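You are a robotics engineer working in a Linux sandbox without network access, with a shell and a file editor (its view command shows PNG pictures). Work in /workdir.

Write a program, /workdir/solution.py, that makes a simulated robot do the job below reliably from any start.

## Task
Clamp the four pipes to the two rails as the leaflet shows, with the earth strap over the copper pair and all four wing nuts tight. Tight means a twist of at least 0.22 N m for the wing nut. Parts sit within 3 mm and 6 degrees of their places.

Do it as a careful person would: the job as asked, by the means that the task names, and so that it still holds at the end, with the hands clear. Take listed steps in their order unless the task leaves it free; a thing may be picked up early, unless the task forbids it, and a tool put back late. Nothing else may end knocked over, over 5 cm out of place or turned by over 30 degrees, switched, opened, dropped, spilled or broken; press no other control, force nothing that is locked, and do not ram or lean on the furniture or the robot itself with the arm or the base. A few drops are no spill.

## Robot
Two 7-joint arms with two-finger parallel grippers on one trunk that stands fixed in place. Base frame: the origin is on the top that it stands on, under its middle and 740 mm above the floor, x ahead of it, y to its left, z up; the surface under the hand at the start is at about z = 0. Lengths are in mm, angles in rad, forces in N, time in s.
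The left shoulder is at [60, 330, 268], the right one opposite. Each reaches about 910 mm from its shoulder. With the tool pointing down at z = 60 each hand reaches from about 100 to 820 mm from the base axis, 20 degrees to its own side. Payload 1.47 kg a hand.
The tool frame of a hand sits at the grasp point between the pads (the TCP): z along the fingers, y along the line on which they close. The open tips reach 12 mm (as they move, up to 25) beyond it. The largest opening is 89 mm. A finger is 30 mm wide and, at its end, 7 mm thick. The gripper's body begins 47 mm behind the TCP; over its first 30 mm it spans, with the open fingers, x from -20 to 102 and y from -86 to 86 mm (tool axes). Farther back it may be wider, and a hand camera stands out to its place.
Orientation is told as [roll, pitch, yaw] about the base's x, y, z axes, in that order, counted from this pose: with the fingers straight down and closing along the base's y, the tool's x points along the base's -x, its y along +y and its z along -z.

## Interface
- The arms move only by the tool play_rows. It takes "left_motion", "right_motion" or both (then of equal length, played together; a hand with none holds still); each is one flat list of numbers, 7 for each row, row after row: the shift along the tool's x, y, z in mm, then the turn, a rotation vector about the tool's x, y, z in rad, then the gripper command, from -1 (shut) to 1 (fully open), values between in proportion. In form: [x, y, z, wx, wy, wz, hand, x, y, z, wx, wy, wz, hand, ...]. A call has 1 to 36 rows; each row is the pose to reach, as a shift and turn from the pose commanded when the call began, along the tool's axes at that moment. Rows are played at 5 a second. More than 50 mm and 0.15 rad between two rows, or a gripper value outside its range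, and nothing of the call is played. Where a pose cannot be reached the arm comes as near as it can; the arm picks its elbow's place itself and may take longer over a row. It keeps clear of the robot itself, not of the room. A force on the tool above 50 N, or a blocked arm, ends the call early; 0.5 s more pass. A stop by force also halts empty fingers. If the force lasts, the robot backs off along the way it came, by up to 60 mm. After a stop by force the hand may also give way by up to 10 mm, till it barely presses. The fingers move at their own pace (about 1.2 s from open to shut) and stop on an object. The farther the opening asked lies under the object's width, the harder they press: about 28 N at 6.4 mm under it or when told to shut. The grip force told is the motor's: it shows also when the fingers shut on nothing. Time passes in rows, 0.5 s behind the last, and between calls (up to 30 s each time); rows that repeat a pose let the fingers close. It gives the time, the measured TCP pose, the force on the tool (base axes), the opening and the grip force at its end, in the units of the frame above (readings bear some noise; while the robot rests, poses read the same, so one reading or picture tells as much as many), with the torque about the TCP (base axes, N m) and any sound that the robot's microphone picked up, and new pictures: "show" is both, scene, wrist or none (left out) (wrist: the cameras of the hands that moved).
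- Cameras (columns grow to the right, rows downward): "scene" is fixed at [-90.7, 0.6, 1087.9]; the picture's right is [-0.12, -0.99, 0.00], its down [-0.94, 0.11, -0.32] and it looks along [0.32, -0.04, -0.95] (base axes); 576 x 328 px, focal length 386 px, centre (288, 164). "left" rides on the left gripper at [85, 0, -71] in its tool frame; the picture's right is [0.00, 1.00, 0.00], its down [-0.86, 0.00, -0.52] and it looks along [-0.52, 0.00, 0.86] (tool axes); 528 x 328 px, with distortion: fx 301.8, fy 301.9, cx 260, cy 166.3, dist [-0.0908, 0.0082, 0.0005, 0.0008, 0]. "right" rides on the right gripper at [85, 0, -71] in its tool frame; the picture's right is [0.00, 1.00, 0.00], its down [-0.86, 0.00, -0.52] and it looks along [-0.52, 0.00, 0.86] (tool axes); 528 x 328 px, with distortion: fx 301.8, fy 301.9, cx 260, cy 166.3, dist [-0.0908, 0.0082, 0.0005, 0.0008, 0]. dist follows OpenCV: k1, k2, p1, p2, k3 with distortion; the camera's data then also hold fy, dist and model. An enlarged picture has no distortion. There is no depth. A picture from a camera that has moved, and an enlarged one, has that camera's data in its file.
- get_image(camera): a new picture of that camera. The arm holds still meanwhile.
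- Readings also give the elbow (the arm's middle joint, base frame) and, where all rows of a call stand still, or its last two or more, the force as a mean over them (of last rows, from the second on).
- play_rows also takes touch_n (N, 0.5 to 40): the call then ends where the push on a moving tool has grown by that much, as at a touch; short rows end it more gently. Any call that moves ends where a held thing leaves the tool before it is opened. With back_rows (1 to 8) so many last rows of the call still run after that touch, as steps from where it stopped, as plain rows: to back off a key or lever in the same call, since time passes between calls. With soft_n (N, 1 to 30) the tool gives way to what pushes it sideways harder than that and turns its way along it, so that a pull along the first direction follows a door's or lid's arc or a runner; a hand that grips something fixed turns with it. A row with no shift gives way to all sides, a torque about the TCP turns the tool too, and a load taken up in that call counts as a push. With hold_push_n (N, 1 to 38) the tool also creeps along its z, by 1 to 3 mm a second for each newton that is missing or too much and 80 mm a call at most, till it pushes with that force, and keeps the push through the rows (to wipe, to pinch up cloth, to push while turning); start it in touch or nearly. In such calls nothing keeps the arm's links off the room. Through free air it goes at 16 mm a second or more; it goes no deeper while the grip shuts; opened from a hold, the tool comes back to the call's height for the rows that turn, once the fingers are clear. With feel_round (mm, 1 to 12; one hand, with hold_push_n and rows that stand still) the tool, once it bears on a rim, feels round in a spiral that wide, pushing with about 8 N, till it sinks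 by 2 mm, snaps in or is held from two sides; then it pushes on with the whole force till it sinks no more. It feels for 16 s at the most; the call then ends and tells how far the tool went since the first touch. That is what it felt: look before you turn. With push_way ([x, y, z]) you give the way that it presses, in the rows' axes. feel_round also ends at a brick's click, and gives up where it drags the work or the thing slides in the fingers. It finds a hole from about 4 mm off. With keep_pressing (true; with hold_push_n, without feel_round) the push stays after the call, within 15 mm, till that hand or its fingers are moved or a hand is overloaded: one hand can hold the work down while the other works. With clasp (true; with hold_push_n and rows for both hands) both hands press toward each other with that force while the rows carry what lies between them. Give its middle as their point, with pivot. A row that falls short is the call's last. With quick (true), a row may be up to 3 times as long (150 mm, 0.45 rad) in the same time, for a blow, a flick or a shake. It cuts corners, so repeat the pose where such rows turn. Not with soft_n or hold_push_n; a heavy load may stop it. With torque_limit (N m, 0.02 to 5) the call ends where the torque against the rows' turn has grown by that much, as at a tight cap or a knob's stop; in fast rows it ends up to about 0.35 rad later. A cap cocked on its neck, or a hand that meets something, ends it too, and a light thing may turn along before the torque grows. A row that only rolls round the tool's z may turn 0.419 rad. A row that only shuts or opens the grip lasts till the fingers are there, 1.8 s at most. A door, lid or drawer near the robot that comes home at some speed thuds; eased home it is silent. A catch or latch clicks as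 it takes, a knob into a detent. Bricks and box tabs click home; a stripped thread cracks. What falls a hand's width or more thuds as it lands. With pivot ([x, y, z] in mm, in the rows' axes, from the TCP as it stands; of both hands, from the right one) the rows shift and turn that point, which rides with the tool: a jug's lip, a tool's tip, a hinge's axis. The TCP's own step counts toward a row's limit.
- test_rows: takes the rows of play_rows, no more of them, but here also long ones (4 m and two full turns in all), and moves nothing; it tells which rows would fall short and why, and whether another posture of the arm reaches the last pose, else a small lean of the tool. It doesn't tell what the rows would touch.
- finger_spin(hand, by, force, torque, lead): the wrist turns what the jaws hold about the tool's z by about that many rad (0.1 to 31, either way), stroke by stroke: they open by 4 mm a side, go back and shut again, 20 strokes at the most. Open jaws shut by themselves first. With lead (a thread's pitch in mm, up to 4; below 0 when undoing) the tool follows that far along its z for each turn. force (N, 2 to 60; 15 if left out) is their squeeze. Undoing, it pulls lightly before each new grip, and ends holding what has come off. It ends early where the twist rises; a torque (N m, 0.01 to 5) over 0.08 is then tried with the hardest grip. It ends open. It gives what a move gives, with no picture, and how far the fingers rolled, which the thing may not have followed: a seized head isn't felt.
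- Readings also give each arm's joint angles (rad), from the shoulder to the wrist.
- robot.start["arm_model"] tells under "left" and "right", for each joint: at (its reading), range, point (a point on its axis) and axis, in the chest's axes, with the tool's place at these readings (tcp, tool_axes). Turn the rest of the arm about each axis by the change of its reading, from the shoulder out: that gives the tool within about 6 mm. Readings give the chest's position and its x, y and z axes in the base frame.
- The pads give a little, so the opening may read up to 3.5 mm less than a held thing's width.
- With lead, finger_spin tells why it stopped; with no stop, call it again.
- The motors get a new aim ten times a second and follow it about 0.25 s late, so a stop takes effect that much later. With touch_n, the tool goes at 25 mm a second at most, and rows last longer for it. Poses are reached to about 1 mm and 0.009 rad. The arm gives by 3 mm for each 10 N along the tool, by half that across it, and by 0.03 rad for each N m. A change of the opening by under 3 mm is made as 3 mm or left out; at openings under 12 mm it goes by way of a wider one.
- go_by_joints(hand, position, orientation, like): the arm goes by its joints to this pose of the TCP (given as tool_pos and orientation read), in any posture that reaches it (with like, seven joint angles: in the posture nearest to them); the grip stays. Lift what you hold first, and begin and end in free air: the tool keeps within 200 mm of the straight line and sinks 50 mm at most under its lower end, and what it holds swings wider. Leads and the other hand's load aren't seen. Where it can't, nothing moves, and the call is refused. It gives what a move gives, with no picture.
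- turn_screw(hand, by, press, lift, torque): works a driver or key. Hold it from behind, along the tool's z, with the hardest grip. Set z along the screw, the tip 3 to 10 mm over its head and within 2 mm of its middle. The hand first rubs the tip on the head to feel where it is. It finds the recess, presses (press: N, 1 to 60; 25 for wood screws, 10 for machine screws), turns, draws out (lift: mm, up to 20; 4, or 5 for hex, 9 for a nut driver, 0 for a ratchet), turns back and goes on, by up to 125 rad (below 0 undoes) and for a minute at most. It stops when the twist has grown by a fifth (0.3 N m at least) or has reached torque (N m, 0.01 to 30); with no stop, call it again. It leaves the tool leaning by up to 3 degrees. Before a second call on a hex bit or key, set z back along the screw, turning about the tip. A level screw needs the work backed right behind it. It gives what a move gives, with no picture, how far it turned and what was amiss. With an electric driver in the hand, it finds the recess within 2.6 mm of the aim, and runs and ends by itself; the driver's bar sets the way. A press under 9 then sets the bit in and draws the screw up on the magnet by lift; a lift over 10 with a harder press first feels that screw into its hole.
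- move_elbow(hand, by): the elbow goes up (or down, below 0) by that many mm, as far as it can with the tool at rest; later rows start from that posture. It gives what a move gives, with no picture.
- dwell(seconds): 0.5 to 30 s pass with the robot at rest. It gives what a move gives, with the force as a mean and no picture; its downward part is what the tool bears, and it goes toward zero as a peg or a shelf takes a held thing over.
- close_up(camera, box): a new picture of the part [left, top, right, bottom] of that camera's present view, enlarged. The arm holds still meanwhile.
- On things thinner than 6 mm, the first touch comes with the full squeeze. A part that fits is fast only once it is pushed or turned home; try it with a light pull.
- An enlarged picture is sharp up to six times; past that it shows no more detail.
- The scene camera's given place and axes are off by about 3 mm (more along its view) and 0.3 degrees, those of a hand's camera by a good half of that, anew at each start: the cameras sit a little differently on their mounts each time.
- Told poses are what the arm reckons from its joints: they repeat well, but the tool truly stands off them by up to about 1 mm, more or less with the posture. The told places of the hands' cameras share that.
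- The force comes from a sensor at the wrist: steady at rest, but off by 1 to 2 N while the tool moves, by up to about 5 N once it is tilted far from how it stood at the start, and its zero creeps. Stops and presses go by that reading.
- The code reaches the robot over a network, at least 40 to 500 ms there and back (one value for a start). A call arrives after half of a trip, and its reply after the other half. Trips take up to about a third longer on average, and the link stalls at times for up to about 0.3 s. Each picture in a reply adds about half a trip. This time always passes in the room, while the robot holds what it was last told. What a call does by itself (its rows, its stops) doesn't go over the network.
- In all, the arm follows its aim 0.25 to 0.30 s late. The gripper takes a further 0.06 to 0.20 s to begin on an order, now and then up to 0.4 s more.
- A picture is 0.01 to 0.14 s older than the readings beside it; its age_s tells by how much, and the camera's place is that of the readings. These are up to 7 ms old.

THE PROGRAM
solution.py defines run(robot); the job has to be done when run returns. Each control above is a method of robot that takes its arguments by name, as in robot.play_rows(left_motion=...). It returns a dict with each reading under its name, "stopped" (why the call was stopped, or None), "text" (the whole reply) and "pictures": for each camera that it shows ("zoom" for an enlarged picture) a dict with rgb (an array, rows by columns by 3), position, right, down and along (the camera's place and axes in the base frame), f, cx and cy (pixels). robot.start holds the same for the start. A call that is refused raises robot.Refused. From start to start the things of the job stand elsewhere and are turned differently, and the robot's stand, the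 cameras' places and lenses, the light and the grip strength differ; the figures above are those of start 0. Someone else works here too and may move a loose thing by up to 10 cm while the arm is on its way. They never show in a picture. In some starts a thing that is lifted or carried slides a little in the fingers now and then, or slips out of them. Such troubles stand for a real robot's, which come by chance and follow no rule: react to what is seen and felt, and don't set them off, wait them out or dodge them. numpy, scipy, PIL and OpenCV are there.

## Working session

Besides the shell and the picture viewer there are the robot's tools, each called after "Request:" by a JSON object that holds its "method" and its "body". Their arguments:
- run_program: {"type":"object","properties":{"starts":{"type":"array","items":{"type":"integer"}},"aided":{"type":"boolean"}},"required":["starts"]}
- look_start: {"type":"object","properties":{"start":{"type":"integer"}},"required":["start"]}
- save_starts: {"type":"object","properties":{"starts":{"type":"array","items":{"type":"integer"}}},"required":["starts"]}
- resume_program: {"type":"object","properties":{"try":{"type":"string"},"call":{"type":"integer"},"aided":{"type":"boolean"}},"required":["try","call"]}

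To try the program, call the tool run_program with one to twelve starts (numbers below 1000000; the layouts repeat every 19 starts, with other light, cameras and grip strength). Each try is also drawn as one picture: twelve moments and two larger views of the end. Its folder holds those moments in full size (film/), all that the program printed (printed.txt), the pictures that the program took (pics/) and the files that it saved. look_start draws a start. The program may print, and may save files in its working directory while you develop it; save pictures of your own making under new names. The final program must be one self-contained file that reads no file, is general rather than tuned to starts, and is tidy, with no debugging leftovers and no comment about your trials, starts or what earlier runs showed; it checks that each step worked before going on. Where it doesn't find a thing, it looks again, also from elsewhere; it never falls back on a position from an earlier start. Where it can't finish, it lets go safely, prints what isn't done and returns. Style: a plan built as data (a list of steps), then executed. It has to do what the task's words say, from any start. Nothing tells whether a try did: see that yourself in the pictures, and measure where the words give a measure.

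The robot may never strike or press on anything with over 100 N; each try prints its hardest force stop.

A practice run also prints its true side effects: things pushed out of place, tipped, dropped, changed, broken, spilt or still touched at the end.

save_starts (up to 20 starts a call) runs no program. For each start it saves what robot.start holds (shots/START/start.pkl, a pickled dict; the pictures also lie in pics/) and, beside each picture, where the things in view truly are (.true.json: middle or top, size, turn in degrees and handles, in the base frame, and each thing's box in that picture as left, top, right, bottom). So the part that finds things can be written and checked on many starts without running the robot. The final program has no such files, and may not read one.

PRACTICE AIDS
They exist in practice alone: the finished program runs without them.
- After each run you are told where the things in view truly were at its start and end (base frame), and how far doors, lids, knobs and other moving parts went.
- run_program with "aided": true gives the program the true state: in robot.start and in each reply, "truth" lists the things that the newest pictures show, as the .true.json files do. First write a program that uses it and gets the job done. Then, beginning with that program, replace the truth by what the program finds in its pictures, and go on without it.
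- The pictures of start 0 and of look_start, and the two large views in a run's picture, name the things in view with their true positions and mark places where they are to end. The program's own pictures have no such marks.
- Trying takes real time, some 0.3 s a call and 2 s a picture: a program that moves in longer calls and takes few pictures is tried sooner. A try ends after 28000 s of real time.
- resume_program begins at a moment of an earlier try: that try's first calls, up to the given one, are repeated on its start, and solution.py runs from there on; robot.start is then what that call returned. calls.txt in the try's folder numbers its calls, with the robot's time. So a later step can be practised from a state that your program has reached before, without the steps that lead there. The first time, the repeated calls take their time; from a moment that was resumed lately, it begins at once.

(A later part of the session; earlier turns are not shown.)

```bash
cd /workdir && cat src/a_core.py src/b_kin.py src/c_arm.py src/d_shapes.py
```

```text
"""Clamp four pipes to two rails: saddles, pipes, tops, earth strap, wing nuts.

Lengths are in mm and angles in degrees unless a name says otherwise. A pose is a 4 x 4 matrix.
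"""
from collections import Counter
from contextlib import suppress
from dataclasses import dataclass, replace
from functools import lru_cache
from itertools import product

import cv2
import numpy as np
from scipy.spatial.transform import Rotation

# ---------------------------------------------------------------------------------------------
# Poses
# ---------------------------------------------------------------------------------------------


def pose(position=(0, 0, 0), axes=np.eye(3)):
    matrix = np.eye(4)
    matrix[:3, :3], matrix[:3, 3] = axes, position
    return matrix


def shift(x=0.0, y=0.0, z=0.0):
    return pose((x, y, z))


@lru_cache(2048)
def turn(axis, angle):
    return pose(axes=Rotation.from_euler(axis, angle, degrees=True).as_matrix())


def nudge(six):
    """The pose of a shift and a rotation vector (rad)."""
    return pose(six[:3], Rotation.from_rotvec(six[3:]).as_matrix())


def inverse(matrix):
    return pose(-matrix[:3, :3].T @ matrix[:3, 3], matrix[:3, :3].T)


def moved(matrix, points):
    return np.asarray(points) @ np.swapaxes(matrix[..., :3, :3], -1, -2) + (
        matrix[:3, 3] if matrix.ndim == 2 else matrix[..., None, :3, 3])


def between(a, b):
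    """Shift and rotation vector (rad) that lead from pose a to pose b, in a's axes."""
    step = inverse(a) @ b
    return np.r_[step[:3, 3], Rotation.from_matrix(step[:3, :3]).as_rotvec()]


def distance(a, b):
    return float(np.linalg.norm(a[:3, 3] - b[:3, 3]))


def angle_between(a, b):
    return float(np.degrees(np.linalg.norm(between(a, b)[3:])))


def heading(matrix):
    return float(np.degrees(np.arctan2(matrix[1, 0], matrix[0, 0])))


def unit(vectors):
    return vectors / (np.linalg.norm(vectors, axis=-1, keepdims=True) + 1e-12)


def downward(position, bearing, pitch=0.0):
    """Tool pose with the fingers down, the camera toward bearing and the camera tipped up by pitch."""
    return shift(*position) @ turn('z', bearing) @ turn('y', -pitch) @ turn('x', 180)


def raised(matrix, height):
    return shift(z=height) @ matrix


def lean(tools):
    """How far the fingers point away from straight down."""
    return np.degrees(np.arccos(np.clip(-np.asarray(tools)[..., 2, 2], -1, 1)))


class Trouble(Exception):
    """A step didn't work."""


class Missing(Trouble):
    """A part isn't where it should be."""

    def __init__(self, message, kind, near):
        super().__init__(message)
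        self.kind, self.near = kind, near


# ---------------------------------------------------------------------------------------------
# Kinematics
# ---------------------------------------------------------------------------------------------

WRIST_LENGTH = 247


def turned_over(joints):
    """The side to which the wrist is turned over in each posture, or 0."""
    return np.sign(joints[..., 4]) * (np.abs(joints[..., 4]) > 2.2)


class Chain:
    """Forward and inverse kinematics of one arm, for many postures at once."""

    def __init__(self, start, side):
        model = start['arm_model'][side]
        chest = pose(start['chest position'], np.array(start['chest axes'], float).T)
        self.at, self.limits = np.array(model['at']), np.array(model['range'])
        self.points = moved(chest, model['point'])
        self.axes = unit(np.array(model['axis']) @ chest[:3, :3].T)
        self.tool = chest @ pose(model['tcp'], Rotation.from_matrix(np.array(model['tool_axes']).T).as_matrix())
        self.skew = np.cross(np.eye(3)[None], self.axes[:, None])
        self.shoulder, self.clockwise = self.points[0], np.sign(self.axes[6] @ self.tool[:3, 2])

    def forward(self, joints):
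        """Tool poses, and a point and the axis of each joint."""
        count = len(joints)
        axes, offset = np.tile(np.eye(3), (count, 1, 1)), np.zeros((count, 3))
        points, directions = np.empty((count, 7, 3)), np.empty((count, 7, 3))
        for i, skew in enumerate(self.skew):
            points[:, i], directions[:, i] = axes @ self.points[i] + offset, axes @ self.axes[i]
            angle = (joints[:, i] - self.at[i])[:, None, None]
            axes = axes @ (np.eye(3) + np.sin(angle) * skew + (1 - np.cos(angle)) * (skew @ skew))
            offset = points[:, i] - axes @ self.points[i]
        tools = np.tile(np.eye(4), (count, 1, 1))
        tools[:, :3, :3], tools[:, :3, 3] = axes @ self.tool[:3, :3], axes @ self.tool[:3, 3] + offset
        return tools, points, directions

    def postures(self, goals, like=None):
        """Postures with the elbow up that reach the goals, and which of them do.

        Near the shoulder the wrist is turned over, so that the arm folds less; or it is as in the postures like.
        """
        goals = np.asarray(goals).reshape(-1, 4, 4)
        wrist = goals[:, :3, 3] - WRIST_LENGTH * goals[:, :3, 2] - self.shoulder
        bearings = np.arctan2(wrist[:, 1], wrist[:, 0]) * np.sign(self.axes[0, 2])
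        joints, reached = np.zeros((len(goals), 7)), np.zeros(len(goals), bool)
        for twist, over in ((0, 0), (1.3, 0), (-1.3, 0), (2.85, 1), (-2.85, -1)):
            left = ~reached & (np.linalg.norm(wrist, axis=1) < (240 if over and like is None else 780))
            left &= ((abs(twist) != 1.3) | (lean(goals) > 25)) & (like is None or turned_over(like) == over)
            if left.any():
                seed = (0.4 * over, -0.3, -0.6 * over, 2.6, twist, -0.8, 0) if over else (0, 0, 0, 2.0, twist, 1.1, 0)
                joints[left], found = self.solve(goals[left], seed + np.outer(bearings[left], np.eye(7)[0]))
                reached[left] = found & (turned_over(joints[left]) == over)
        return joints, reached

    def solve(self, goals, seeds):
        """Postures near the seeds that reach the goals, and which of them do."""
        goals, joints = np.asarray(goals), np.array(seeds, float)
        held = np.arange(len(joints)), np.where(turned_over(joints), 4, 2)
        for _ in range(30):
            tools, points, directions = self.forward(joints)
            twist = Rotation.from_matrix(goals[:, :3, :3] @ tools[:, :3, :3].transpose(0, 2, 1)).as_rotvec()
            error = np.c_[(goals[:, :3, 3] - tools[:, :3, 3]) / 200, twist]
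            if np.abs(error).max() < 1e-4:
                break
            jacobian = np.concatenate([np.cross(directions, tools[:, None, :3, 3] - points) / 200, directions], 2)
            jacobian[held] = 0
            square = jacobian.transpose(0, 2, 1) @ jacobian + 2e-3 * np.eye(6)
            step = (jacobian @ np.linalg.solve(square, error[..., None]))[..., 0]
            joints += step * np.minimum(1, 0.5 / (np.abs(step).max(1, keepdims=True) + 1e-9))
            joints[:, :6] = np.clip(joints[:, :6], self.limits[:6, 0], self.limits[:6, 1])
            joints[:, 6] = (joints[:, 6] + np.pi) % (2 * np.pi) - np.pi
        within = np.abs(joints[:, 6]) < self.limits[6, 1] - 0.05
        return joints, (np.linalg.norm(error, axis=1) < 3e-3) & within


# ---------------------------------------------------------------------------------------------
# One arm with its gripper and camera
# ---------------------------------------------------------------------------------------------

FULL_OPENING = 88.8
LEVEL = turn('y', 180)
CAMERA = pose((85, 0, -71), np.array([[0, 1, 0], [-0.856, 0, -0.517], [-0.517, 0, 0.856]]).T)
CAMERA[:3, :3] = Rotation.from_matrix(CAMERA[:3, :3]).as_matrix()
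CAMERA_PITCH, CAMERA_FOCAL, CAMERA_SIZE = 31.1, 301.8, np.array([528, 328])
CAMERA_CENTRE = np.array([260, 166.3])


def tip_length(opening):
    """How far the finger tips reach beyond the TCP."""
    return np.sqrt(55 ** 2 - (opening / 2 - 8.93) ** 2) - 30.04


class Picture:
    """A picture without distortion, with the pose of its camera and of the tool that carries it."""

    def __init__(self, data, opening, mount=np.eye(4)):
        axes = Rotation.from_matrix(np.array([data['right'], data['down'], data['along']]).T).as_matrix()
        self.rgb = np.ascontiguousarray(data['rgb'][..., :3])
        self.told, self.opening, self.covers = pose(data['position'], axes), opening, {}
        self.camera, self.tool = self.told @ mount, self.told @ inverse(CAMERA)
        self.focal, self.centre = data['f'], np.array([data['cx'], data['cy']]) - 0.5
        self.size = np.array(self.rgb.shape[1::-1])

    @property
    def eye(self):
        return self.camera[:3, 3]

    def local(self, points):
        return (points - self.eye) @ self.camera[:3, :3]

    def pixels(self, points):
        local = self.local(points)
        return self.focal * local[..., :2] / np.maximum(local[..., 2:], 1) + self.centre

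    def rays(self, pixels):
        flat = (np.asarray(pixels, float) - self.centre) / self.focal
        return np.concatenate([flat, np.ones_like(flat[..., :1])], -1) @ self.camera[:3, :3].T

    def at_height(self, pixels, height):
        rays = self.rays(pixels)
        return self.eye + rays * (height - self.eye[2]) / rays[..., 2:]

    def contains(self, pixels, margin=0):
        return np.all((pixels >= margin) & (pixels <= self.size - 1 - margin), -1)

    def cover(self, shape, place):
        """The drawing of a thing that stays where it is."""
        key = shape, place.tobytes(), self.camera.tobytes()
        if key not in self.covers:
            self.covers[key] = shape.draw(self, place).astype(np.int16)
        return self.covers[key]

    def shown(self, things):
        """Those of the things that may come into the picture."""
        def inside(shape, place):
            local = self.local(moved(place, shape.middle))
            return np.all(np.abs(self.focal * local[:2] + (self.centre - self.size / 2) * local[2])
                          < self.size / 2 * local[2] + 1.5 * shape.radius * self.focal)
        return [thing for thing in things if inside(*thing)]


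class Arm:
    def __init__(self, robot, side):
        self.robot, self.side, self.chain = robot, side, Chain(robot.start, side)
        self.mount, self.load, self.other = np.eye(4), None, None
        x, y, _ = self.chain.shoulder
        self.parking = downward((x + 90, y + np.sign(y) * 560, 370), np.sign(y) * 81)
        self.read(robot.start)
        self.aim, self.grip = self.tool, FULL_OPENING

    def read(self, reply):
        def own(name):
            return reply[f'{self.side}_{name}']
        self.tool = pose(own('tool_pos'), Rotation.from_euler('xyz', own('orientation')).as_matrix()) @ LEVEL
        self.joints, self.opening = np.array(own('joint angles')), own('opening')
        self.force, self.torque = np.array(own('ft_force')), np.array(own('torque'))
        return reply

    def radius(self, point):
        return float(np.linalg.norm(point[:2] - self.chain.shoulder[:2]))

    def rows(self, path, grips):
        rows = np.c_[[between(self.aim, goal) for goal in path], np.clip(2 * np.array(grips) / FULL_OPENING - 1, -1, 1)]
        for last, row in zip(rows, rows[1:]):
            if last[3:6] @ row[3:6] < -4:
                row[3:6] -= 2 * np.pi * unit(row[3:6])
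        return {f'{self.side}_motion': rows.ravel().tolist()}

    def can(self, path):
        """Whether the arm can follow the poses without meeting its limits or the robot itself."""
        return 'every row is in reach' in self.robot.test_rows(**self.rows(path, [self.grip] * len(path)))['text']

    def could(self, goal):
        """Whether any posture of the arm reaches the pose."""
        text = self.robot.test_rows(**self.rows([goal], [self.grip]))['text']
        return 'every row is in reach' in text or 'another posture' in text

    def check_load(self, stop):
        if self.load and (self.opening < 2 or 'left the tool' in (stop or '')):
            kind, self.load = self.load.kind, None
            raise Missing(f'the {kind.name} slipped out of the fingers', kind, self.tool[:3, 3])

    def jump(self, goal, like):
        """Go by the joints; tells whether the robot found a way."""
        angles = Rotation.from_matrix((goal @ LEVEL)[:3, :3]).as_euler('xyz')
        try:
            reply = self.read(self.robot.go_by_joints(
                hand=self.side, position=goal[:3, 3].tolist(), orientation=angles.tolist(), like=list(map(float, like))))
        except self.robot.Refused:
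            return False
        arrived = not reply['stopped'] and distance(self.tool, goal) < 4
        self.aim = goal if arrived else self.tool
        self.check_load(reply['stopped'])
        return arrived

    def play(self, path, grips=None, **options):
        """Play poses as rows; tells why the robot stopped, or None."""
        grips = grips or [self.grip] * len(path)
        self.grip = grips[-1]
        for first in range(0, len(path), 36):
            part = slice(first, first + 36)
            try:
                reply = self.read(self.robot.play_rows(**self.rows(path[part], grips[part]), **options))
            except self.robot.Refused as refusal:
                raise Trouble(f'the robot refused a move: {refusal}') from refusal
            stop = reply['stopped'] or ('out of reach' if 'out of reach' in reply['text'] else None)
            self.aim = self.tool if stop or 'hold_push_n' in options else path[part][-1]
            self.check_load(stop)
            if stop:
                return stop
        return None

    def line(self, goal, step=45.0, start=None):
        """Poses along the straight way to the goal."""
        start = self.aim if start is None else start
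        way = between(start, goal)
        count = int(max(1, np.ceil(np.linalg.norm(way[:3]) / step), np.ceil(np.linalg.norm(way[3:]) / 0.14)))
        return [start @ nudge(way * (i + 1) / count) for i in range(count)]

    def go(self, goal, step=45.0, **options):
        return self.play(self.line(goal, step), **options)

    def press(self, path, force, **options):
        """Play poses while pushing straight down."""
        return self.play(path, hold_push_n=force, push_way=(-self.aim[2, :3]).tolist(), **options)

    @property
    def carried(self):
        return self.tool @ self.load.place

    def set_grip(self, opening):
        return self.play([self.aim], [opening])

    def photo(self, box=(0, 0, *CAMERA_SIZE)):
        reply = self.robot.close_up(camera=self.side, box=[int(v) for v in box])
        picture = Picture(reply['pictures']['zoom'], self.opening, self.mount)
        self.tool = picture.tool
        return picture

    def photo_of(self, points, margin):
        """An enlarged picture that holds the points, with a margin in mm."""
        local = moved(inverse(self.tool @ CAMERA), points)
        flat = local[:, :2] / local[:, 2:]
        flat = flat * (1 - 0.085 * np.minimum(1.2, (flat ** 2).sum(1, keepdims=True)))
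        low, high = CAMERA_FOCAL * flat.min(0) + CAMERA_CENTRE, CAMERA_FOCAL * flat.max(0) + CAMERA_CENTRE
        size = high - low + 2 * margin * CAMERA_FOCAL / local[:, 2].mean()
        size = CAMERA_SIZE * np.clip((size / CAMERA_SIZE).max(), 1 / 6, 1)
        corner = np.clip((low + high - size) / 2, 0, CAMERA_SIZE - size)
        return self.photo(np.round([*corner, *(corner + size)]))


def viewpoint(target, bearing, reach, pitch=CAMERA_PITCH, above=0.0):
    """Tool pose from which the camera sees the target at that distance, so many degrees above the picture's middle."""
    tool = downward((0, 0, 0), bearing, pitch)
    seen = moved(tool @ CAMERA @ turn('x', above), [0, 0, reach])
    return shift(*(np.asarray(target) - seen)) @ tool


# ---------------------------------------------------------------------------------------------
# Shapes of the things
# ---------------------------------------------------------------------------------------------

MAT, BLUE, DARK, METAL, COPPER, YELLOW, RED, OTHER = range(8)


@dataclass
class Solid:
    faces: list
    paint: int
    outlined: bool = True


def loft(rings, paint, outlined=True):
    """The closed body through equally long rings of corners."""
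    rings = np.array(rings, float)
    faces = [rings[0][::-1], rings[-1]]
    for low, high in zip(rings, rings[1:]):
        faces += [np.array([low[i - 1], low[i], high[i], high[i - 1]]) for i in range(len(low))]
    if sum(face[0] @ area_vector(face) for face in faces) < 0:
        faces = [face[::-1] for face in faces]
    return Solid(faces, paint, outlined)


def area_vector(face):
    return np.cross(face, np.roll(face, -1, 0)).sum(0) / 2


def prism(outline, width, paint):
    """An outline in x and z, drawn out along y."""
    return loft([[(x, y, z) for x, z in outline] for y in (-width / 2, width / 2)], paint)


def rectangle(xs, ys, z):
    return np.array([(xs[0], ys[0], z), (xs[1], ys[0], z), (xs[1], ys[1], z), (xs[0], ys[1], z)], float)


def block(xs, ys, zs, paint, outlined=True):
    return loft([rectangle(xs, ys, z) for z in zs], paint, outlined)


def circle(radius, x, y, z):
    angles = np.arange(24) * np.pi / 12
    return np.c_[x + radius * np.cos(angles), y + radius * np.sin(angles), np.full(24, z)]


def lathe(profile, paint, place=np.eye(4)):
    return loft([moved(place, circle(radius, 0, 0, z)) for radius, z in profile], paint)


def mark(outline):
    """A flat outline on a face, such as the rim of a hole."""
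    return Solid([outline], OTHER)


def span(half, middle=0.0):
    return middle - half, middle + half


class Shape:
    """Faces of a body, and points along every edge that can show in a picture."""

    def __init__(self, solids, spacing):
        bodies = [solid for solid in solids if len(solid.faces) > 1]
        faces = [face for solid in bodies for face in solid.faces]
        self.paints = np.array([solid.paint for solid in bodies for _ in solid.faces])
        self.corners = np.concatenate(faces)
        self.cuts = np.cumsum([0] + [len(face) for face in faces])
        self.normals = unit(np.array([area_vector(face) for face in faces]))
        self.middles = np.array([face.mean(0) for face in faces])
        self.low, self.high = self.corners.min(0), self.corners.max(0)
        self.middle, self.radius = (self.low + self.high) / 2, np.linalg.norm(self.high - self.low) / 2
        samples = [sample for solid in solids if solid.outlined for sample in self.edge_samples(solid, spacing)]
        self.points, self.tangents, self.sides, self.sharp, self.weights = map(np.array, zip(*samples))

    @staticmethod
    def edge_samples(solid, spacing):
        owners = {}
        for face in solid.faces:
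            for start, end in zip(face, np.roll(face, -1, 0)):
                owners[(*start, *end)] = unit(area_vector(face))
        for key, first in owners.items():
            start, end, twin = np.array(key[:3]), np.array(key[3:]), key[3:] + key[:3]
            second = owners.get(twin, first)
            sharp = twin not in owners or first @ second < 0.8
            if (twin in owners and twin < key) or not (sharp or np.cross(first, second) @ (end - start) > 0):
                continue
            length = np.linalg.norm(end - start)
            count = int(np.ceil(length / spacing))
            for i in range(count):
                yield start + (end - start) * (i + 0.5) / count, unit(end - start), (first, second), sharp, length / count

    def facing(self, eyes):
        """Which edge points show from eyes (in the shape's axes), if nothing lies in between."""
        front = np.einsum('nsk,...nk->...ns', self.sides, eyes[..., None, :] - self.points) > 0
        return (front[..., 0] ^ front[..., 1]) | (self.sharp & front[..., 0])

    def draw(self, picture, place):
        """The number of the face at each pixel, or -1."""
        eye = moved(inverse(place), picture.eye)
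        corners = moved(place, self.corners)
        pixels = np.round(np.clip(picture.pixels(corners), -4e4, 4e4) * 8).astype(np.int32)
        ahead = np.minimum.reduceat(picture.local(corners)[:, 2], self.cuts[:-1]) > 5
        front = np.flatnonzero(ahead & (((eye - self.middles) * self.normals).sum(1) > 0))
        canvas = np.full(picture.size[::-1], -1, np.int32)
        for i in front[np.argsort(-np.linalg.norm(self.middles[front] - eye, axis=1))]:
            cv2.fillPoly(canvas, [pixels[self.cuts[i]:self.cuts[i + 1]]], int(i), shift=3)
        return canvas

    def hides(self, drawing, place, points, pixels):
        """Which of the points lie behind the shape."""
        faces = drawing[pixels[:, 1], pixels[:, 0]]
        return (faces >= 0) & (((moved(inverse(place), points) - self.middles[faces]) * self.normals[faces]).sum(1) < -0.4)


def grooved(length, offset, radius, back, land, axis):
    """Outline of a clamp half: a flat back, and two grooves whose axes lie beyond the lands."""
    reach = np.arccos(abs(axis - land) / radius)
    arcs = [(side * offset - radius * np.sin(a), axis + np.sign(back - axis) * radius * np.cos(a))
            for side in (1, -1) for a in np.linspace(-reach, reach, 9)]
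    return [(-length / 2, back), (length / 2, back), (length / 2, land), *arcs, (-length / 2, land)]


KEY_DEPTH = 3


def saddle_shape(length, height, offset, radius, paint):
    return Shape([prism(grooved(length, offset, radius, KEY_DEPTH, height, height + 1), 30, paint),
                  block(span(length / 2 - 10), span(10), (0, KEY_DEPTH), paint, outlined=False),
                  mark(circle(4.8, 0, 0, height)), mark(circle(4.8, 0, 0, 0)[::-1])], 2.5)


def top_shape(length, height, offset, radius, paint):
    return Shape([prism(grooved(length, offset, radius, height - 2, 0, -1), 30, paint),
                  block(span(length / 2 - 2), span(14.8), (height - 2, height), METAL),
                  mark(circle(4.8, 0, 0, height)), mark(circle(4.8, 0, 0, 0)[::-1])], 2.5)


def nut_shape():
    wing = [(7.8, 3.3), (13.8, 5.6), (18.8, 12.5), (19.2, 18.1), (16.1, 21.1), (11.2, 19), (6.3, 10.5)]
    return Shape([lathe([(8.5, 0), (6.9, 10.4)], METAL), *(prism([(s * x, z) for x, z in wing], 4, METAL) for s in (1, -1)),
                  mark(circle(4.35, 0, 0, 10.4)), mark(circle(4.35, 0, 0, 0)[::-1])], 1.2)


def strap_shape():
    legs = [prism([(s * 76, 0), (s * 76, 2), (s * 30, 2), (s * 22, 14), (s * 21, 13), (s * 29, 0)], 20.5, COPPER)
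            for s in (1, -1)]
    sleeve = loft([rectangle(span(22.5 - inset), span(11 - inset), z) for inset, z in
                   ((1.5, 10), (0, 11.5), (0, 17), (0.9, 19.1), (3, 20))], YELLOW)
    return Shape([*legs, sleeve, mark(circle(5.15, 65, 0, 2)), mark(circle(5.15, -65, 0, 2))], 2.5)


def pipe_shape(radius, paint, cap):
    along = turn('y', 90)
    return Shape([lathe([(radius, -87), (radius, 87)], paint, along),
                  *(lathe([(radius + 0.7, s * 87), (radius + 0.7, s * 100)], cap, along) for s in (1, -1))], 4)


RAILS, RAIL_TOP = (-65, 65), 24
LEAFLET_LEAN, STRAP_THICKNESS = 140, 2
SMALL_STUD, LARGE_STUD = (62.2, 80.3), (-56, 88.7)
STUD_TIPS = [(x, y, tip) for y, tip in (SMALL_STUD, LARGE_STUD) for x in RAILS]


def stud_solids(tips):
    return [lathe([(4, RAIL_TOP - 2), (4, z)], METAL, shift(x, y)) for x, y, z in tips]


def plate_shape():
    solids = [block(span(95), span(150), (0, 3), OTHER)]
    for x in RAILS:
        for lip in (x - 15.85, x + 15.85):
            solids += [block(span(4.65, lip), span(130), (3, RAIL_TOP), METAL, outlined=False),
                       mark(rectangle(span(4.65, lip), span(130), RAIL_TOP))]
        solids.append(block(span(11.2, x), span(130), (3, 5), METAL, outlined=False))
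    return Shape([*solids, *stud_solids(STUD_TIPS), *(mark(circle(4, 0, y, 4)) for y in span(140))], 4)


def rack_shape():
    return Shape([block(span(75), span(118.5), (0, 6), COPPER)], 4)


def leaflet_shape():
    """A folded card; its origin is the middle of the front edge, and x points into it."""
    front = np.array([(0, 210, 0), (0, -210, 0), (LEAFLET_LEAN, -210, 265), (LEAFLET_LEAN, 210, 265)])
    steps = [block((LEAFLET_LEAN * z / 265, 195), span(210), (z, z + 10), OTHER, False) for z in range(0, 265, 10)]
    return Shape([mark(front), block((0, 1), span(1), (-2, -1), OTHER, False)], 8), Shape([*steps, mark(front)], 100)


@dataclass(eq=False)
class Kind:
    """A kind of loose part: how it looks, how it can lie, and across what it can be gripped."""
    name: str
    shape: Shape
    patch: tuple
    rests: tuple
    anchor: tuple = None
    ground: float = 0.0

    def resting(self, index):
        """The pose in which it lies on z = 0 with its middle over the origin."""
        tilted = turn(*self.rests[index]) @ shift(*-self.shape.middle)
        return shift(z=-moved(tilted, self.shape.corners)[:, 2].min()) @ tilted


BLOCK_RESTS = ('x', 0), ('x', 90), ('x', 180), ('y', 90)
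NUT_RESTS = ('x', 100), ('x', 113), ('x', 0), ('zx', (10, 100)), ('zx', (-10, 100))
SMALL_SADDLE = Kind('small saddle', saddle_shape(76, 22, 21, 11.3, BLUE), (BLUE, 500, 4500), BLOCK_RESTS)
LARGE_SADDLE = Kind('large saddle', saddle_shape(96, 27, 26, 16.3, DARK), (DARK, 600, 6500), BLOCK_RESTS)
SMALL_TOP = Kind('small top', top_shape(76, 21, 21, 11.3, BLUE), (METAL, 1200, 3600), BLOCK_RESTS)
LARGE_TOP = Kind('large top', top_shape(96, 26, 26, 16.3, DARK), (METAL, 1600, 4600), BLOCK_RESTS)
HOT_PIPE = Kind('hot pipe', pipe_shape(11, COPPER, RED), (RED, 120, 1200), (('x', 0),), (93, 0, 5), 5.3)
COLD_PIPE = Kind('cold pipe', pipe_shape(11, COPPER, BLUE), (BLUE, 120, 1200), (('x', 0),), (93, 0, 5), 5.3)
WASTE_PIPE = Kind('waste pipe', pipe_shape(16, OTHER, METAL), (METAL, 3500, 9500), (('x', 0),), None, 5.3)
PIPES = HOT_PIPE, COLD_PIPE, WASTE_PIPE
STRAP = Kind('earth strap', strap_shape(), (YELLOW, 150, 1800), (('x', 0), ('x', 90), ('x', 180)))
NUT = Kind('wing nut', nut_shape(), (METAL, 40, 900), NUT_RESTS)
PLATE, RACK, STUDS = plate_shape(), rack_shape(), Shape(stud_solids(STUD_TIPS), 2)
COLUMN = Shape([lathe([(63, 0), (63, 10)], METAL), lathe([(50, 10), (50, 330)], METAL)], 100)
MAST = Shape([lathe([(47, 0), (47, 105)], METAL), lathe([(35, 105), (35, 700)], DARK, turn('y', -12))], 100)
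LEAFLET_FRONT, LEAFLET = leaflet_shape()
```

```bash
cd /workdir && cat src/e_vision.py src/f_find.py
```

```text
# ---------------------------------------------------------------------------------------------
# Fitting shapes to the edges in pictures
# ---------------------------------------------------------------------------------------------


def sample(image, pixels):
    flat = pixels.reshape(-1, pixels.shape[-2], 2).astype(np.float32)
    values = cv2.remap(image, flat, None, cv2.INTER_LINEAR, borderMode=cv2.BORDER_CONSTANT)
    return values.reshape(pixels.shape[:-1] + image.shape[2:])


def edge_tensor(picture):
    """Products of the slopes across and down, summed over brightness and two colour differences."""
    if not hasattr(picture, 'tensor'):
        red, green, blue = np.moveaxis(np.sqrt(picture.rgb.astype(np.float32) + 8) * 20, 2, 0)
        layers = np.dstack([cv2.GaussianBlur((red + green + blue) / 3, (0, 0), 0.8),
                            cv2.GaussianBlur(np.dstack([1.6 * (red - green), 1.2 * (blue - green)]), (0, 0), 1.2)])
        across, down = (cv2.Scharr(layers, cv2.CV_32F, *order) / 32 for order in ((1, 0), (0, 1)))
        picture.tensor = np.dstack([(across ** 2).sum(2), (across * down).sum(2), (down ** 2).sum(2)])
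        picture.grain = max(0.6, float(np.sqrt(np.quantile(picture.tensor[..., 0] + picture.tensor[..., 2], 0.3))))
    return picture.tensor


def edge_strength(tensor, normals):
    """The slope along the normals, less what speaks for an edge that runs another way."""
    x, y = normals[..., 0], normals[..., 1]
    along = tensor[..., 0] * x * x + 2 * tensor[..., 1] * x * y + tensor[..., 2] * y * y
    return np.sqrt(np.maximum(along, 0)) - 0.7 * np.sqrt(np.maximum(tensor[..., 0] + tensor[..., 2] - along, 0))


def image_normals(picture, points, tangents):
    along = unit(picture.pixels(points + 0.2 * tangents) - picture.pixels(points))
    return np.stack([-along[..., 1], along[..., 0]], -1)


def fingers(picture):
    return fingers_shape(round(picture.opening, 1)), picture.tool


@lru_cache(8)
def fingers_shape(opening):
    tip = tip_length(opening)
    return Shape([loft([rectangle(span(16), (side * (opening / 2 - 0.3), side * (opening / 2 + thick)), z)
                        for thick, z in ((8, tip + 0.7), (16, tip - 45), (45, tip - 46), (45, -60))], DARK)
                  for side in (1, -1)], 100)


def outline(picture, shape, place, others=()):
    """The shape's edge points that show in the picture: places, tangents and weights."""
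    keep = shape.facing(moved(inverse(place), picture.eye))
    points, tangents = moved(place, shape.points[keep]), shape.tangents[keep] @ place[:3, :3].T
    pixels = np.clip(np.round(picture.pixels(points)), 0, picture.size - 1).astype(int)
    shown = picture.contains(pixels, 3) & ~shape.hides(shape.draw(picture, place), place, points, pixels)
    for blocker, where in (fingers(picture), *others):
        shown &= ~blocker.hides(picture.cover(blocker, where), where, points, pixels)
    seen_length = np.linalg.norm(np.cross(tangents, unit(points - picture.eye)), axis=1)
    return points[shown], tangents[shown], (shape.weights[keep] * seen_length)[shown]


@dataclass
class Matches:
    """For each outline point: the gap (mm) to the best edge near it, that gap's direction, and its weight."""
    points: np.ndarray
    gaps: np.ndarray
    ways: np.ndarray
    votes: np.ndarray
    borne: float
    length: float

    def slopes(self, frame):
        """How the gaps close as the points shift along and turn about the frame's axes."""
        return np.c_[self.ways @ frame[:3, :3], np.cross(self.points - frame[:3, 3], self.ways) @ frame[:3, :3]]


def match_edges(picture, shape, place, reach, others=()):
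    points, tangents, weights = outline(picture, shape, place, others)
    if len(points) < 6:
        return Matches(np.zeros((0, 3)), np.zeros(0), np.zeros((0, 3)), np.zeros(0), 0.0, 0.0)
    normals, pixels, local = image_normals(picture, points, tangents), picture.pixels(points), picture.local(points)
    scale = picture.focal / local[:, 2]
    radius = max(2.0, reach * float(np.median(scale)))
    steps = np.arange(-np.ceil(radius) - 1, np.ceil(radius) + 2)
    tensor = sample(edge_tensor(picture), pixels[:, None] + steps[:, None] * normals[:, None])
    strength = edge_strength(tensor, normals[:, None])
    before, at, after = strength[:, :-2], strength[:, 1:-1], strength[:, 2:]
    trust = np.where((at >= before) & (at > after), np.maximum(at - picture.grain, 0), 0)
    trust = trust / (trust + 2.5 * picture.grain)
    best = np.arange(len(points)), np.argmax(trust * np.exp(-0.7 * (steps[1:-1] / radius) ** 2), 1)
    bend = 2 * at[best] - before[best] - after[best] + 1e-6
    gaps = steps[1:-1][best[1]] + np.clip(0.5 * (after[best] - before[best]) / bend, -0.5, 0.5)
    ways = np.c_[normals, -(normals * local[:, :2]).sum(1) / local[:, 2]] @ picture.camera[:3, :3].T
    votes = weights * trust[best] / (1 + (2.5 * gaps / radius) ** 2) * (scale / radius) ** 2
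    borne = weights * np.minimum(1, 2 * trust[best]) * (np.abs(gaps) < 0.75 * radius)
    return Matches(points, gaps / scale, ways, votes, borne.sum(), weights.sum())


def stiffness(slack):
    return 1 / np.r_[slack[:3], np.radians(slack[3:])] ** 2


def improve(state, springs, slopes, matches):
    """One least-squares step for a state that springs pull toward zero."""
    slopes = np.concatenate(slopes)
    gaps, votes = np.concatenate([m.gaps for m in matches]), np.concatenate([m.votes for m in matches])
    return state + np.linalg.solve(slopes.T @ (slopes * votes[:, None]) + np.diag(springs),
                                   slopes.T @ (gaps * votes) - springs * state)


def support(matches):
    return sum(m.borne for m in matches) / (sum(m.length for m in matches) + 1e-9)


def fit(pictures, shape, place, slack, reach=4.0, axes=np.eye(3), others=()):
    """Move the shape onto the pictures' edges; slack tells how far it may shift and turn in these axes.

    Gives the pose and the share of its outline that edges bear out.
    """
    frame, state, start = pose(moved(place, shape.middle), axes), np.zeros(6), place
    for window in np.geomspace(reach, 0.4, 7):
        matches = [match_edges(picture, shape, place, window, others) for picture in pictures]
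        here = pose(moved(place, shape.middle), axes)
        state = improve(state, stiffness(slack), [m.slopes(here) for m in matches], matches)
        place = frame @ nudge(state) @ inverse(frame) @ start
    return place, support(matches)


def calibrate(pictures, shape, place):
    """How a camera sits on its mount, and the shape's pose, from pictures taken from several sides."""
    state, start = np.zeros(12), place
    springs = np.r_[stiffness((20, 20, 0.1, 0.02, 0.02, 5)), stiffness((0.3, 0.3, 0.3, 0.04, 0.04, 0.04))]
    for window in np.geomspace(4, 0.5, 10):
        for picture in pictures:
            picture.camera = picture.told @ nudge(state[6:])
        matches = [match_edges(picture, shape, place, window) for picture in pictures]
        slopes = [np.c_[m.slopes(place), -m.slopes(picture.camera)] for m, picture in zip(matches, pictures)]
        state = improve(state, springs, slopes, matches)
        place = start @ nudge(state[:6])
    return nudge(state[6:]), place, support(matches)


def find_stud_end(picture, tip):
    """The middle of the flat end of a stud near this point, and the share of its rim that shows."""
    offsets = np.array([(x, y, 0) for x, y in product(np.arange(-3.5, 3.51, 0.125), repeat=2)])
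    tensor, trusts = edge_tensor(picture), []
    for radius, z in ((3.15, 0), (4, -0.9)):
        rim = circle(radius, 0, 0, z)
        normals = image_normals(picture, tip + rim, np.cross(rim, (0, 0, 1)) / radius)
        strength = edge_strength(sample(tensor, picture.pixels(tip + offsets[:, None] + rim)), normals).clip(0)
        trusts.append((strength / (strength + 4 * picture.grain)).mean(1))
    best = np.argmax(trusts[0] + 0.4 * trusts[1])
    return tip + offsets[best], trusts[0][best]
# ---------------------------------------------------------------------------------------------
# Finding things
# ---------------------------------------------------------------------------------------------


def colours(picture):
    """The paint that each pixel shows, and its brightness beside that of the mat around it."""
    if not hasattr(picture, 'paints'):
        red, green, blue = np.moveaxis(np.log(cv2.GaussianBlur(picture.rgb.astype(np.float32), (0, 0), 1) + 6), 2, 0)
        warm, cool = red - green, blue - green
        likely = (0.6 * warm + 0.4 * cool < -0.085) & (np.abs(warm + 0.22) < 0.15) & (np.abs(cool + 0.08) < 0.13)
        if likely.mean() > 0.05:
            warm, cool = warm - np.median(warm[likely]) - 0.21, cool - np.median(cool[likely]) - 0.08
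        near = cv2.GaussianBlur(cv2.resize(np.dstack([green * likely, likely]).astype(np.float32), None,
                                           fx=0.125, fy=0.125, interpolation=cv2.INTER_AREA), (0, 0), 4)
        overall = np.median(green[likely] if likely.any() else green)
        picture.brightness = green - cv2.resize((near[..., 0] + 0.01 * overall) / (near[..., 1] + 0.01), picture.size)
        needed = np.interp(picture.brightness, (-0.45, -0.2, 0.2, 0.4, 0.6), (0.1, 0.075, 0.075, 0.11, 0.2))
        picture.paints = np.select(
            [(cool > 0.22) & (warm < -0.08), (warm > 0.65) & (cool > -0.24), (cool < -0.6) & (warm < 0.15),
             (warm > 0.08) & (cool < -0.2), -0.6 * warm - 0.4 * cool > needed, picture.brightness < -0.15],
            [BLUE, RED, YELLOW, COPPER, MAT, DARK], METAL).astype(np.uint8)
    return picture.paints


def grown(mask, pixels):
    size = 2 * int(round(abs(pixels))) + 1
    change = cv2.dilate if pixels > 0 else cv2.erode
    return change(mask.astype(np.uint8), cv2.getStructuringElement(cv2.MORPH_ELLIPSE, (size, size))) > 0


def edge_distances(picture):
    """For eight directions, the distance from each pixel to the nearest edge that faces that way."""
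    if not hasattr(picture, 'distances'):
        xx, xy, yy = np.moveaxis(edge_tensor(picture), 2, 0)
        angle, size = 0.5 * np.arctan2(2 * xy, xx - yy), np.minimum(np.sqrt(xx + yy) / picture.grain, 300) * 100
        edges = cv2.Canny((size * np.cos(angle)).astype(np.int16), (size * np.sin(angle)).astype(np.int16),
                          250, 450, L2gradient=True) > 0
        picture.distances = np.array([
            cv2.distanceTransform((~(edges & (np.abs(np.sin(angle - i * np.pi / 8)) < 0.36))).astype(np.uint8),
                                  cv2.DIST_L2, 3) for i in range(8)])
    return picture.distances


def search(picture, shape, places, radius, count=2):
    """Slide the poses over the table by up to radius; the few that lie best on the picture's edges."""
    places, maps = np.array(places), edge_distances(picture)
    shown = shape.facing(moved(np.linalg.inv(places), picture.eye[None])[:, 0]) * shape.weights
    total = np.cumsum(shown, 1)
    picks = np.array([np.searchsorted(row, (np.arange(70) + 0.5) / 70 * row[-1]) for row in total])
    points = moved(places, shape.points[picks])
    normals = image_normals(picture, points, shape.tangents[picks] @ places[:, :3, :3].transpose(0, 2, 1))
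    sectors = np.round(np.arctan2(normals[..., 1], normals[..., 0]) * 8 / np.pi).astype(int) % 8
    middles = moved(places, shape.middle[None])[:, 0]
    scale = picture.focal / picture.local(middles)[:, 2].mean()
    step = max(1.0, shape.radius / 30, 1 / scale)
    offsets = np.array([(x, y, 0) for x, y in product(np.arange(-radius, radius + 0.01, step), repeat=2)])
    slides = picture.pixels(middles[:, None] + offsets) - picture.pixels(middles)[:, None]
    pixels = np.clip(picture.pixels(points)[:, None] + slides[:, :, None] + 0.5, 0, picture.size - 1).astype(np.int32)
    scores = np.maximum(0, 1 - maps[sectors[:, None], pixels[..., 1], pixels[..., 0]] / (2.2 * step * scale)).mean(2)
    best = []
    for _ in range(count):
        i, j = np.unravel_index(scores.argmax(), scores.shape)
        best.append(shift(*offsets[j]) @ places[i])
        scores[np.einsum('nij,ij->n', places[:, :3, :3], places[i, :3, :3]) > 2.9] = -1
    return best


def likeness(picture, shape, place, others=()):
    """How well the colours inside and around the shape's outline agree with it, from 0 to 1."""
    paints, faces = colours(picture), shape.draw(picture, place)
    scale = picture.focal / picture.local(moved(place, shape.middle))[2]
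    known = np.zeros(faces.shape, bool)
    for other in (fingers(picture), *others):
        known |= picture.cover(*other) >= 0
    inside = grown(faces >= 0, -max(1, 0.7 * scale)) & (picture.cover(*fingers(picture)) < 0)
    around = grown(faces >= 0, 2 + 4 * scale) & ~grown(faces >= 0, 2 + scale) & ~known
    if not inside.any():
        return 0.0
    credit = np.eye(8)
    credit[METAL, [DARK, MAT]], credit[DARK, [METAL, MAT]], credit[BLUE, DARK] = (0.5, 0.3), (0.4, 0.3), 0.3
    credit[OTHER, [DARK, METAL]], credit[YELLOW, MAT] = 1, 1
    normals, ray = shape.normals @ place[:3, :3].T, unit(moved(place, shape.middle) - picture.eye)
    mirrors_mat = (shape.paints == METAL) & (ray[2] - 2 * (normals @ ray) * normals[:, 2] < -0.1)
    credits = np.where(mirrors_mat[:, None], np.maximum(credit[METAL], 0.9 * np.isin(range(8), (MAT, DARK))),
                       credit[shape.paints])
    spill = np.isin(paints[around], shape.paints).sum() / (around.sum() + 20)
    framed = picture.contains(picture.pixels(moved(place, shape.points)), 2).mean()
    return float(credits[faces[inside], paints[inside]].mean() * (1 - spill) * framed)


SURE, DOUBTFUL = 0.55, 0.3


@dataclass(eq=False)
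class Sighting:
    kind: Kind
    place: np.ndarray
    quality: float

    @property
    def middle(self):
        return moved(self.place, self.kind.shape.middle)


def sight(picture, kind, spot, radius, rests, others=()):
    """The best match of a kind whose anchor lies near the spot, which is a point on the ground."""
    anchor = kind.shape.middle if kind.anchor is None else kind.anchor
    found = []
    for index in rests:
        rest = kind.resting(index)
        rest = shift(*-moved(rest, anchor)[:2]) @ rest
        yaws = np.arange(0, 360, np.clip(200 / kind.shape.radius, 2, 8))
        if kind.anchor is None and abs(rest[2, 2]) > 0.99:
            yaws = yaws[yaws < 180]
        for start in search(picture, kind.shape, [shift(*spot) @ turn('z', yaw) @ rest for yaw in yaws], radius):
            place, borne = fit([picture], kind.shape, start, (5, 5, 0.3, 0.3, 0.3, 5), 2.0, others=others)
            found.append(Sighting(kind, place, borne * likeness(picture, kind.shape, place, others)))
    return max(found, key=lambda sighting: sighting.quality)


def patches(picture, paint, others):
    """Pixel and area (mm2) of each patch of that paint which lies free and isn't one of the other things."""
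    paints = colours(picture)
    known, mask = np.zeros(paints.shape, bool), paints == paint
    for shape, place in others:
        covered = picture.cover(shape, place) >= 0
        known |= covered
        if paint in shape.paints or (paint in (DARK, METAL) and shape is not RACK):
            mask &= ~grown(covered, 1)
    mask = grown(grown(mask, -1), 1)
    count, labels, boxes, middles = cv2.connectedComponentsWithStats(mask.astype(np.uint8))
    for i in range(1, count):
        ray = picture.rays(middles[i])
        if ray[2] > -0.3 or boxes[i, 4] < 12:
            continue
        size = (12 - picture.eye[2]) / ray[2] / picture.focal
        around = grown(labels == i, 12 / size) & ~grown(labels == i, 4 / size)
        if ((paints == MAT) | known)[around].mean() > 0.3:
            yield middles[i], boxes[i, 4] * size ** 2 / -ray[2]


class TopView:
    """What the pictures show of the table, as seen from straight above."""
    CELL, CORNER, CELLS = 4, np.array([-120, -1100]), (225, 550)

    def __init__(self, pictures, known=()):
        self.shares, self.brightness = np.zeros((*self.CELLS, 8), np.float32), np.zeros(self.CELLS, np.float32)
        self.bare = np.zeros(self.CELLS, bool)
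        for picture in pictures:
            self.add(picture, known)

    def add(self, picture, known):
        rows, columns = np.indices(self.CELLS)
        points = np.dstack([rows * self.CELL + self.CORNER[0], columns * self.CELL + self.CORNER[1], 0 * rows])
        pixels = np.round(picture.pixels(points)).astype(int)
        seen = picture.contains(pixels) & (picture.local(points)[..., 2] > 0)
        u, v = pixels[seen].T
        weight = unit(picture.eye - points[seen])[:, 2] ** 12
        self.shares[rows[seen], columns[seen], colours(picture)[v, u]] += weight
        self.brightness[seen] += weight * picture.brightness[v, u]
        covered = sum((picture.cover(*thing) >= 0 for thing in picture.shown(known)), colours(picture) == MAT)
        self.bare[seen] |= covered[v, u]

    def clutter(self, tallest):
        """Heights to reckon with where the mat didn't show: the wider a patch, the taller the thing may be."""
        strange = grown(grown(grown((self.shares.sum(2) > 0) & ~self.bare, -1), 4), -3)
        strange[:(130 - self.CORNER[0]) // self.CELL] = False
        depth = cv2.distanceTransform(strange.astype(np.uint8), cv2.DIST_L2, 3) * self.CELL
        return np.minimum(tallest, 20 + 3 * depth) * strange

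    def match(self, pattern, yaws):
        """The pose at which a pattern scores most; its entries are (layer, xs, ys, weight) of rectangles."""
        total = self.shares.sum(2) + 1e-6
        layers = {'mat': self.bare, 'wood': self.shares[..., COPPER] / total, 'bright': self.brightness / total,
                  'grey': (self.shares[..., DARK] + self.shares[..., METAL]) / total}
        best = -np.inf, None
        for yaw in yaws:
            kernels = {name: np.zeros((121, 121), np.float32) for name, *_ in pattern}
            for name, xs, ys, weight in pattern:
                corners = moved(turn('z', yaw), rectangle(xs, ys, 0))[:, 1::-1] / self.CELL + 60
                patch = cv2.fillPoly(np.zeros((121, 121), np.float32), [np.round(corners).astype(np.int32)], 1)
                kernels[name] += patch * weight / patch.sum()
            score = sum(cv2.filter2D(layers[name].astype(np.float32), -1, kernel, borderType=cv2.BORDER_CONSTANT)
                        for name, kernel in kernels.items())
            cell = np.array(np.unravel_index(score.argmax(), score.shape))
            if score.max() > best[0]:
                best = score.max(), shift(*(cell * self.CELL + self.CORNER)) @ turn('z', yaw)
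        return best[1]


def surround(half_x, half_y, weight):
    return [('mat', xs, ys, weight / 4) for xs, ys in (
        ((half_x + 4, half_x + 20), span(half_y)), ((-half_x - 20, -half_x - 4), span(half_y)),
        (span(half_x), (half_y + 4, half_y + 20)), (span(half_x), (-half_y - 20, -half_y - 4)))]


PLATE_PATTERN = [('grey', span(92), span(146), 1), ('mat', span(92), span(146), -1), *surround(95, 150, 1),
                 ('bright', span(35), span(130), -1), *(('bright', span(16, x), span(125), 0.5) for x in RAILS)]
RACK_PATTERN = [('wood', span(73), span(116), 1.5), ('mat', span(73), span(116), -2), *surround(75, 118, 3)]
LEAFLET_PATTERN = [('mat', (4, 50), span(205), -1), ('bright', (4, 50), span(205), 1), ('grey', (4, 50), span(205), 0.5),
                   ('mat', (-25, -4), span(205), 1), ('mat', (0, 30), (216, 236), 0.4), ('mat', (0, 30), (-236, -216), 0.4)]


def find_fixture(pictures, shape, guess):
    """Refine the rough pose of a big thing that stands on the table."""
    pictures = sorted(pictures, key=lambda picture: -outline(picture, shape, guess)[2].sum())[:4]
    starts = search(pictures[0], shape, [guess @ turn('z', yaw) for yaw in np.arange(-6, 6.1, 1.5)], 20, 1)
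    return max((fit(pictures, shape, start, (20, 20, 0.1, 0.01, 0.01, 10), 8) for start in (guess, *starts)),
               key=lambda result: result[1])


def spot_parts(picture, kinds, others, every_rest=False):
    """Sightings of these kinds, at most one for each patch of colour."""
    found = []
    for paint in (YELLOW, RED, METAL, BLUE, DARK, COPPER):
        tried = [kind for kind in kinds if paint == kind.patch[0] or (every_rest and paint in kind.shape.paints)]
        for pixel, area in patches(picture, paint, others) if tried else ():
            if any(picture.cover(s.kind.shape, s.place)[int(pixel[1]), int(pixel[0])] >= 0
                   for s in found if s.quality > SURE):
                continue
            options = []
            for kind in tried:
                usual = paint == kind.patch[0] and kind.patch[1] < area < kind.patch[2]
                if usual or (every_rest and kind.patch[1] / 3 < area < kind.patch[2] * 1.5):
                    spot = picture.at_height(pixel, 0.7 * kind.shape.high[2] + 4 * (kind is WASTE_PIPE))
                    rests = range(len(kind.rests)) if every_rest else (0,)
                    options.append(sight(picture, kind, (*spot[:2], kind.ground), 14, rests, others))
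            found += sorted(options, key=lambda sighting: -sighting.quality)[:1]
    return found


def vanished(picture, part):
    """Whether the picture shows the bare mat where the part was."""
    if not picture.contains(picture.pixels(part.middle), 10):
        return False
    drawn = part.kind.shape.draw(picture, part.place) >= 0
    return drawn.any() and (colours(picture)[drawn] == MAT).mean() > 0.75


def settled(kind, place):
    """The pose in which a part comes to rest on the table when it is let go in this one."""
    rest = max(map(kind.resting, range(len(kind.rests))), key=lambda rest: rest[2, :3] @ place[2, :3])
    if rest[2, :3] @ place[2, :3] < 0.8:
        return place
    spin = place[:3, :3] @ rest[:3, :3].T
    yaw = np.degrees(np.arctan2(spin[1, 0] - spin[0, 1], spin[0, 0] + spin[1, 1]))
    return shift(*moved(place, kind.shape.middle)[:2]) @ turn('z', yaw) @ rest
```

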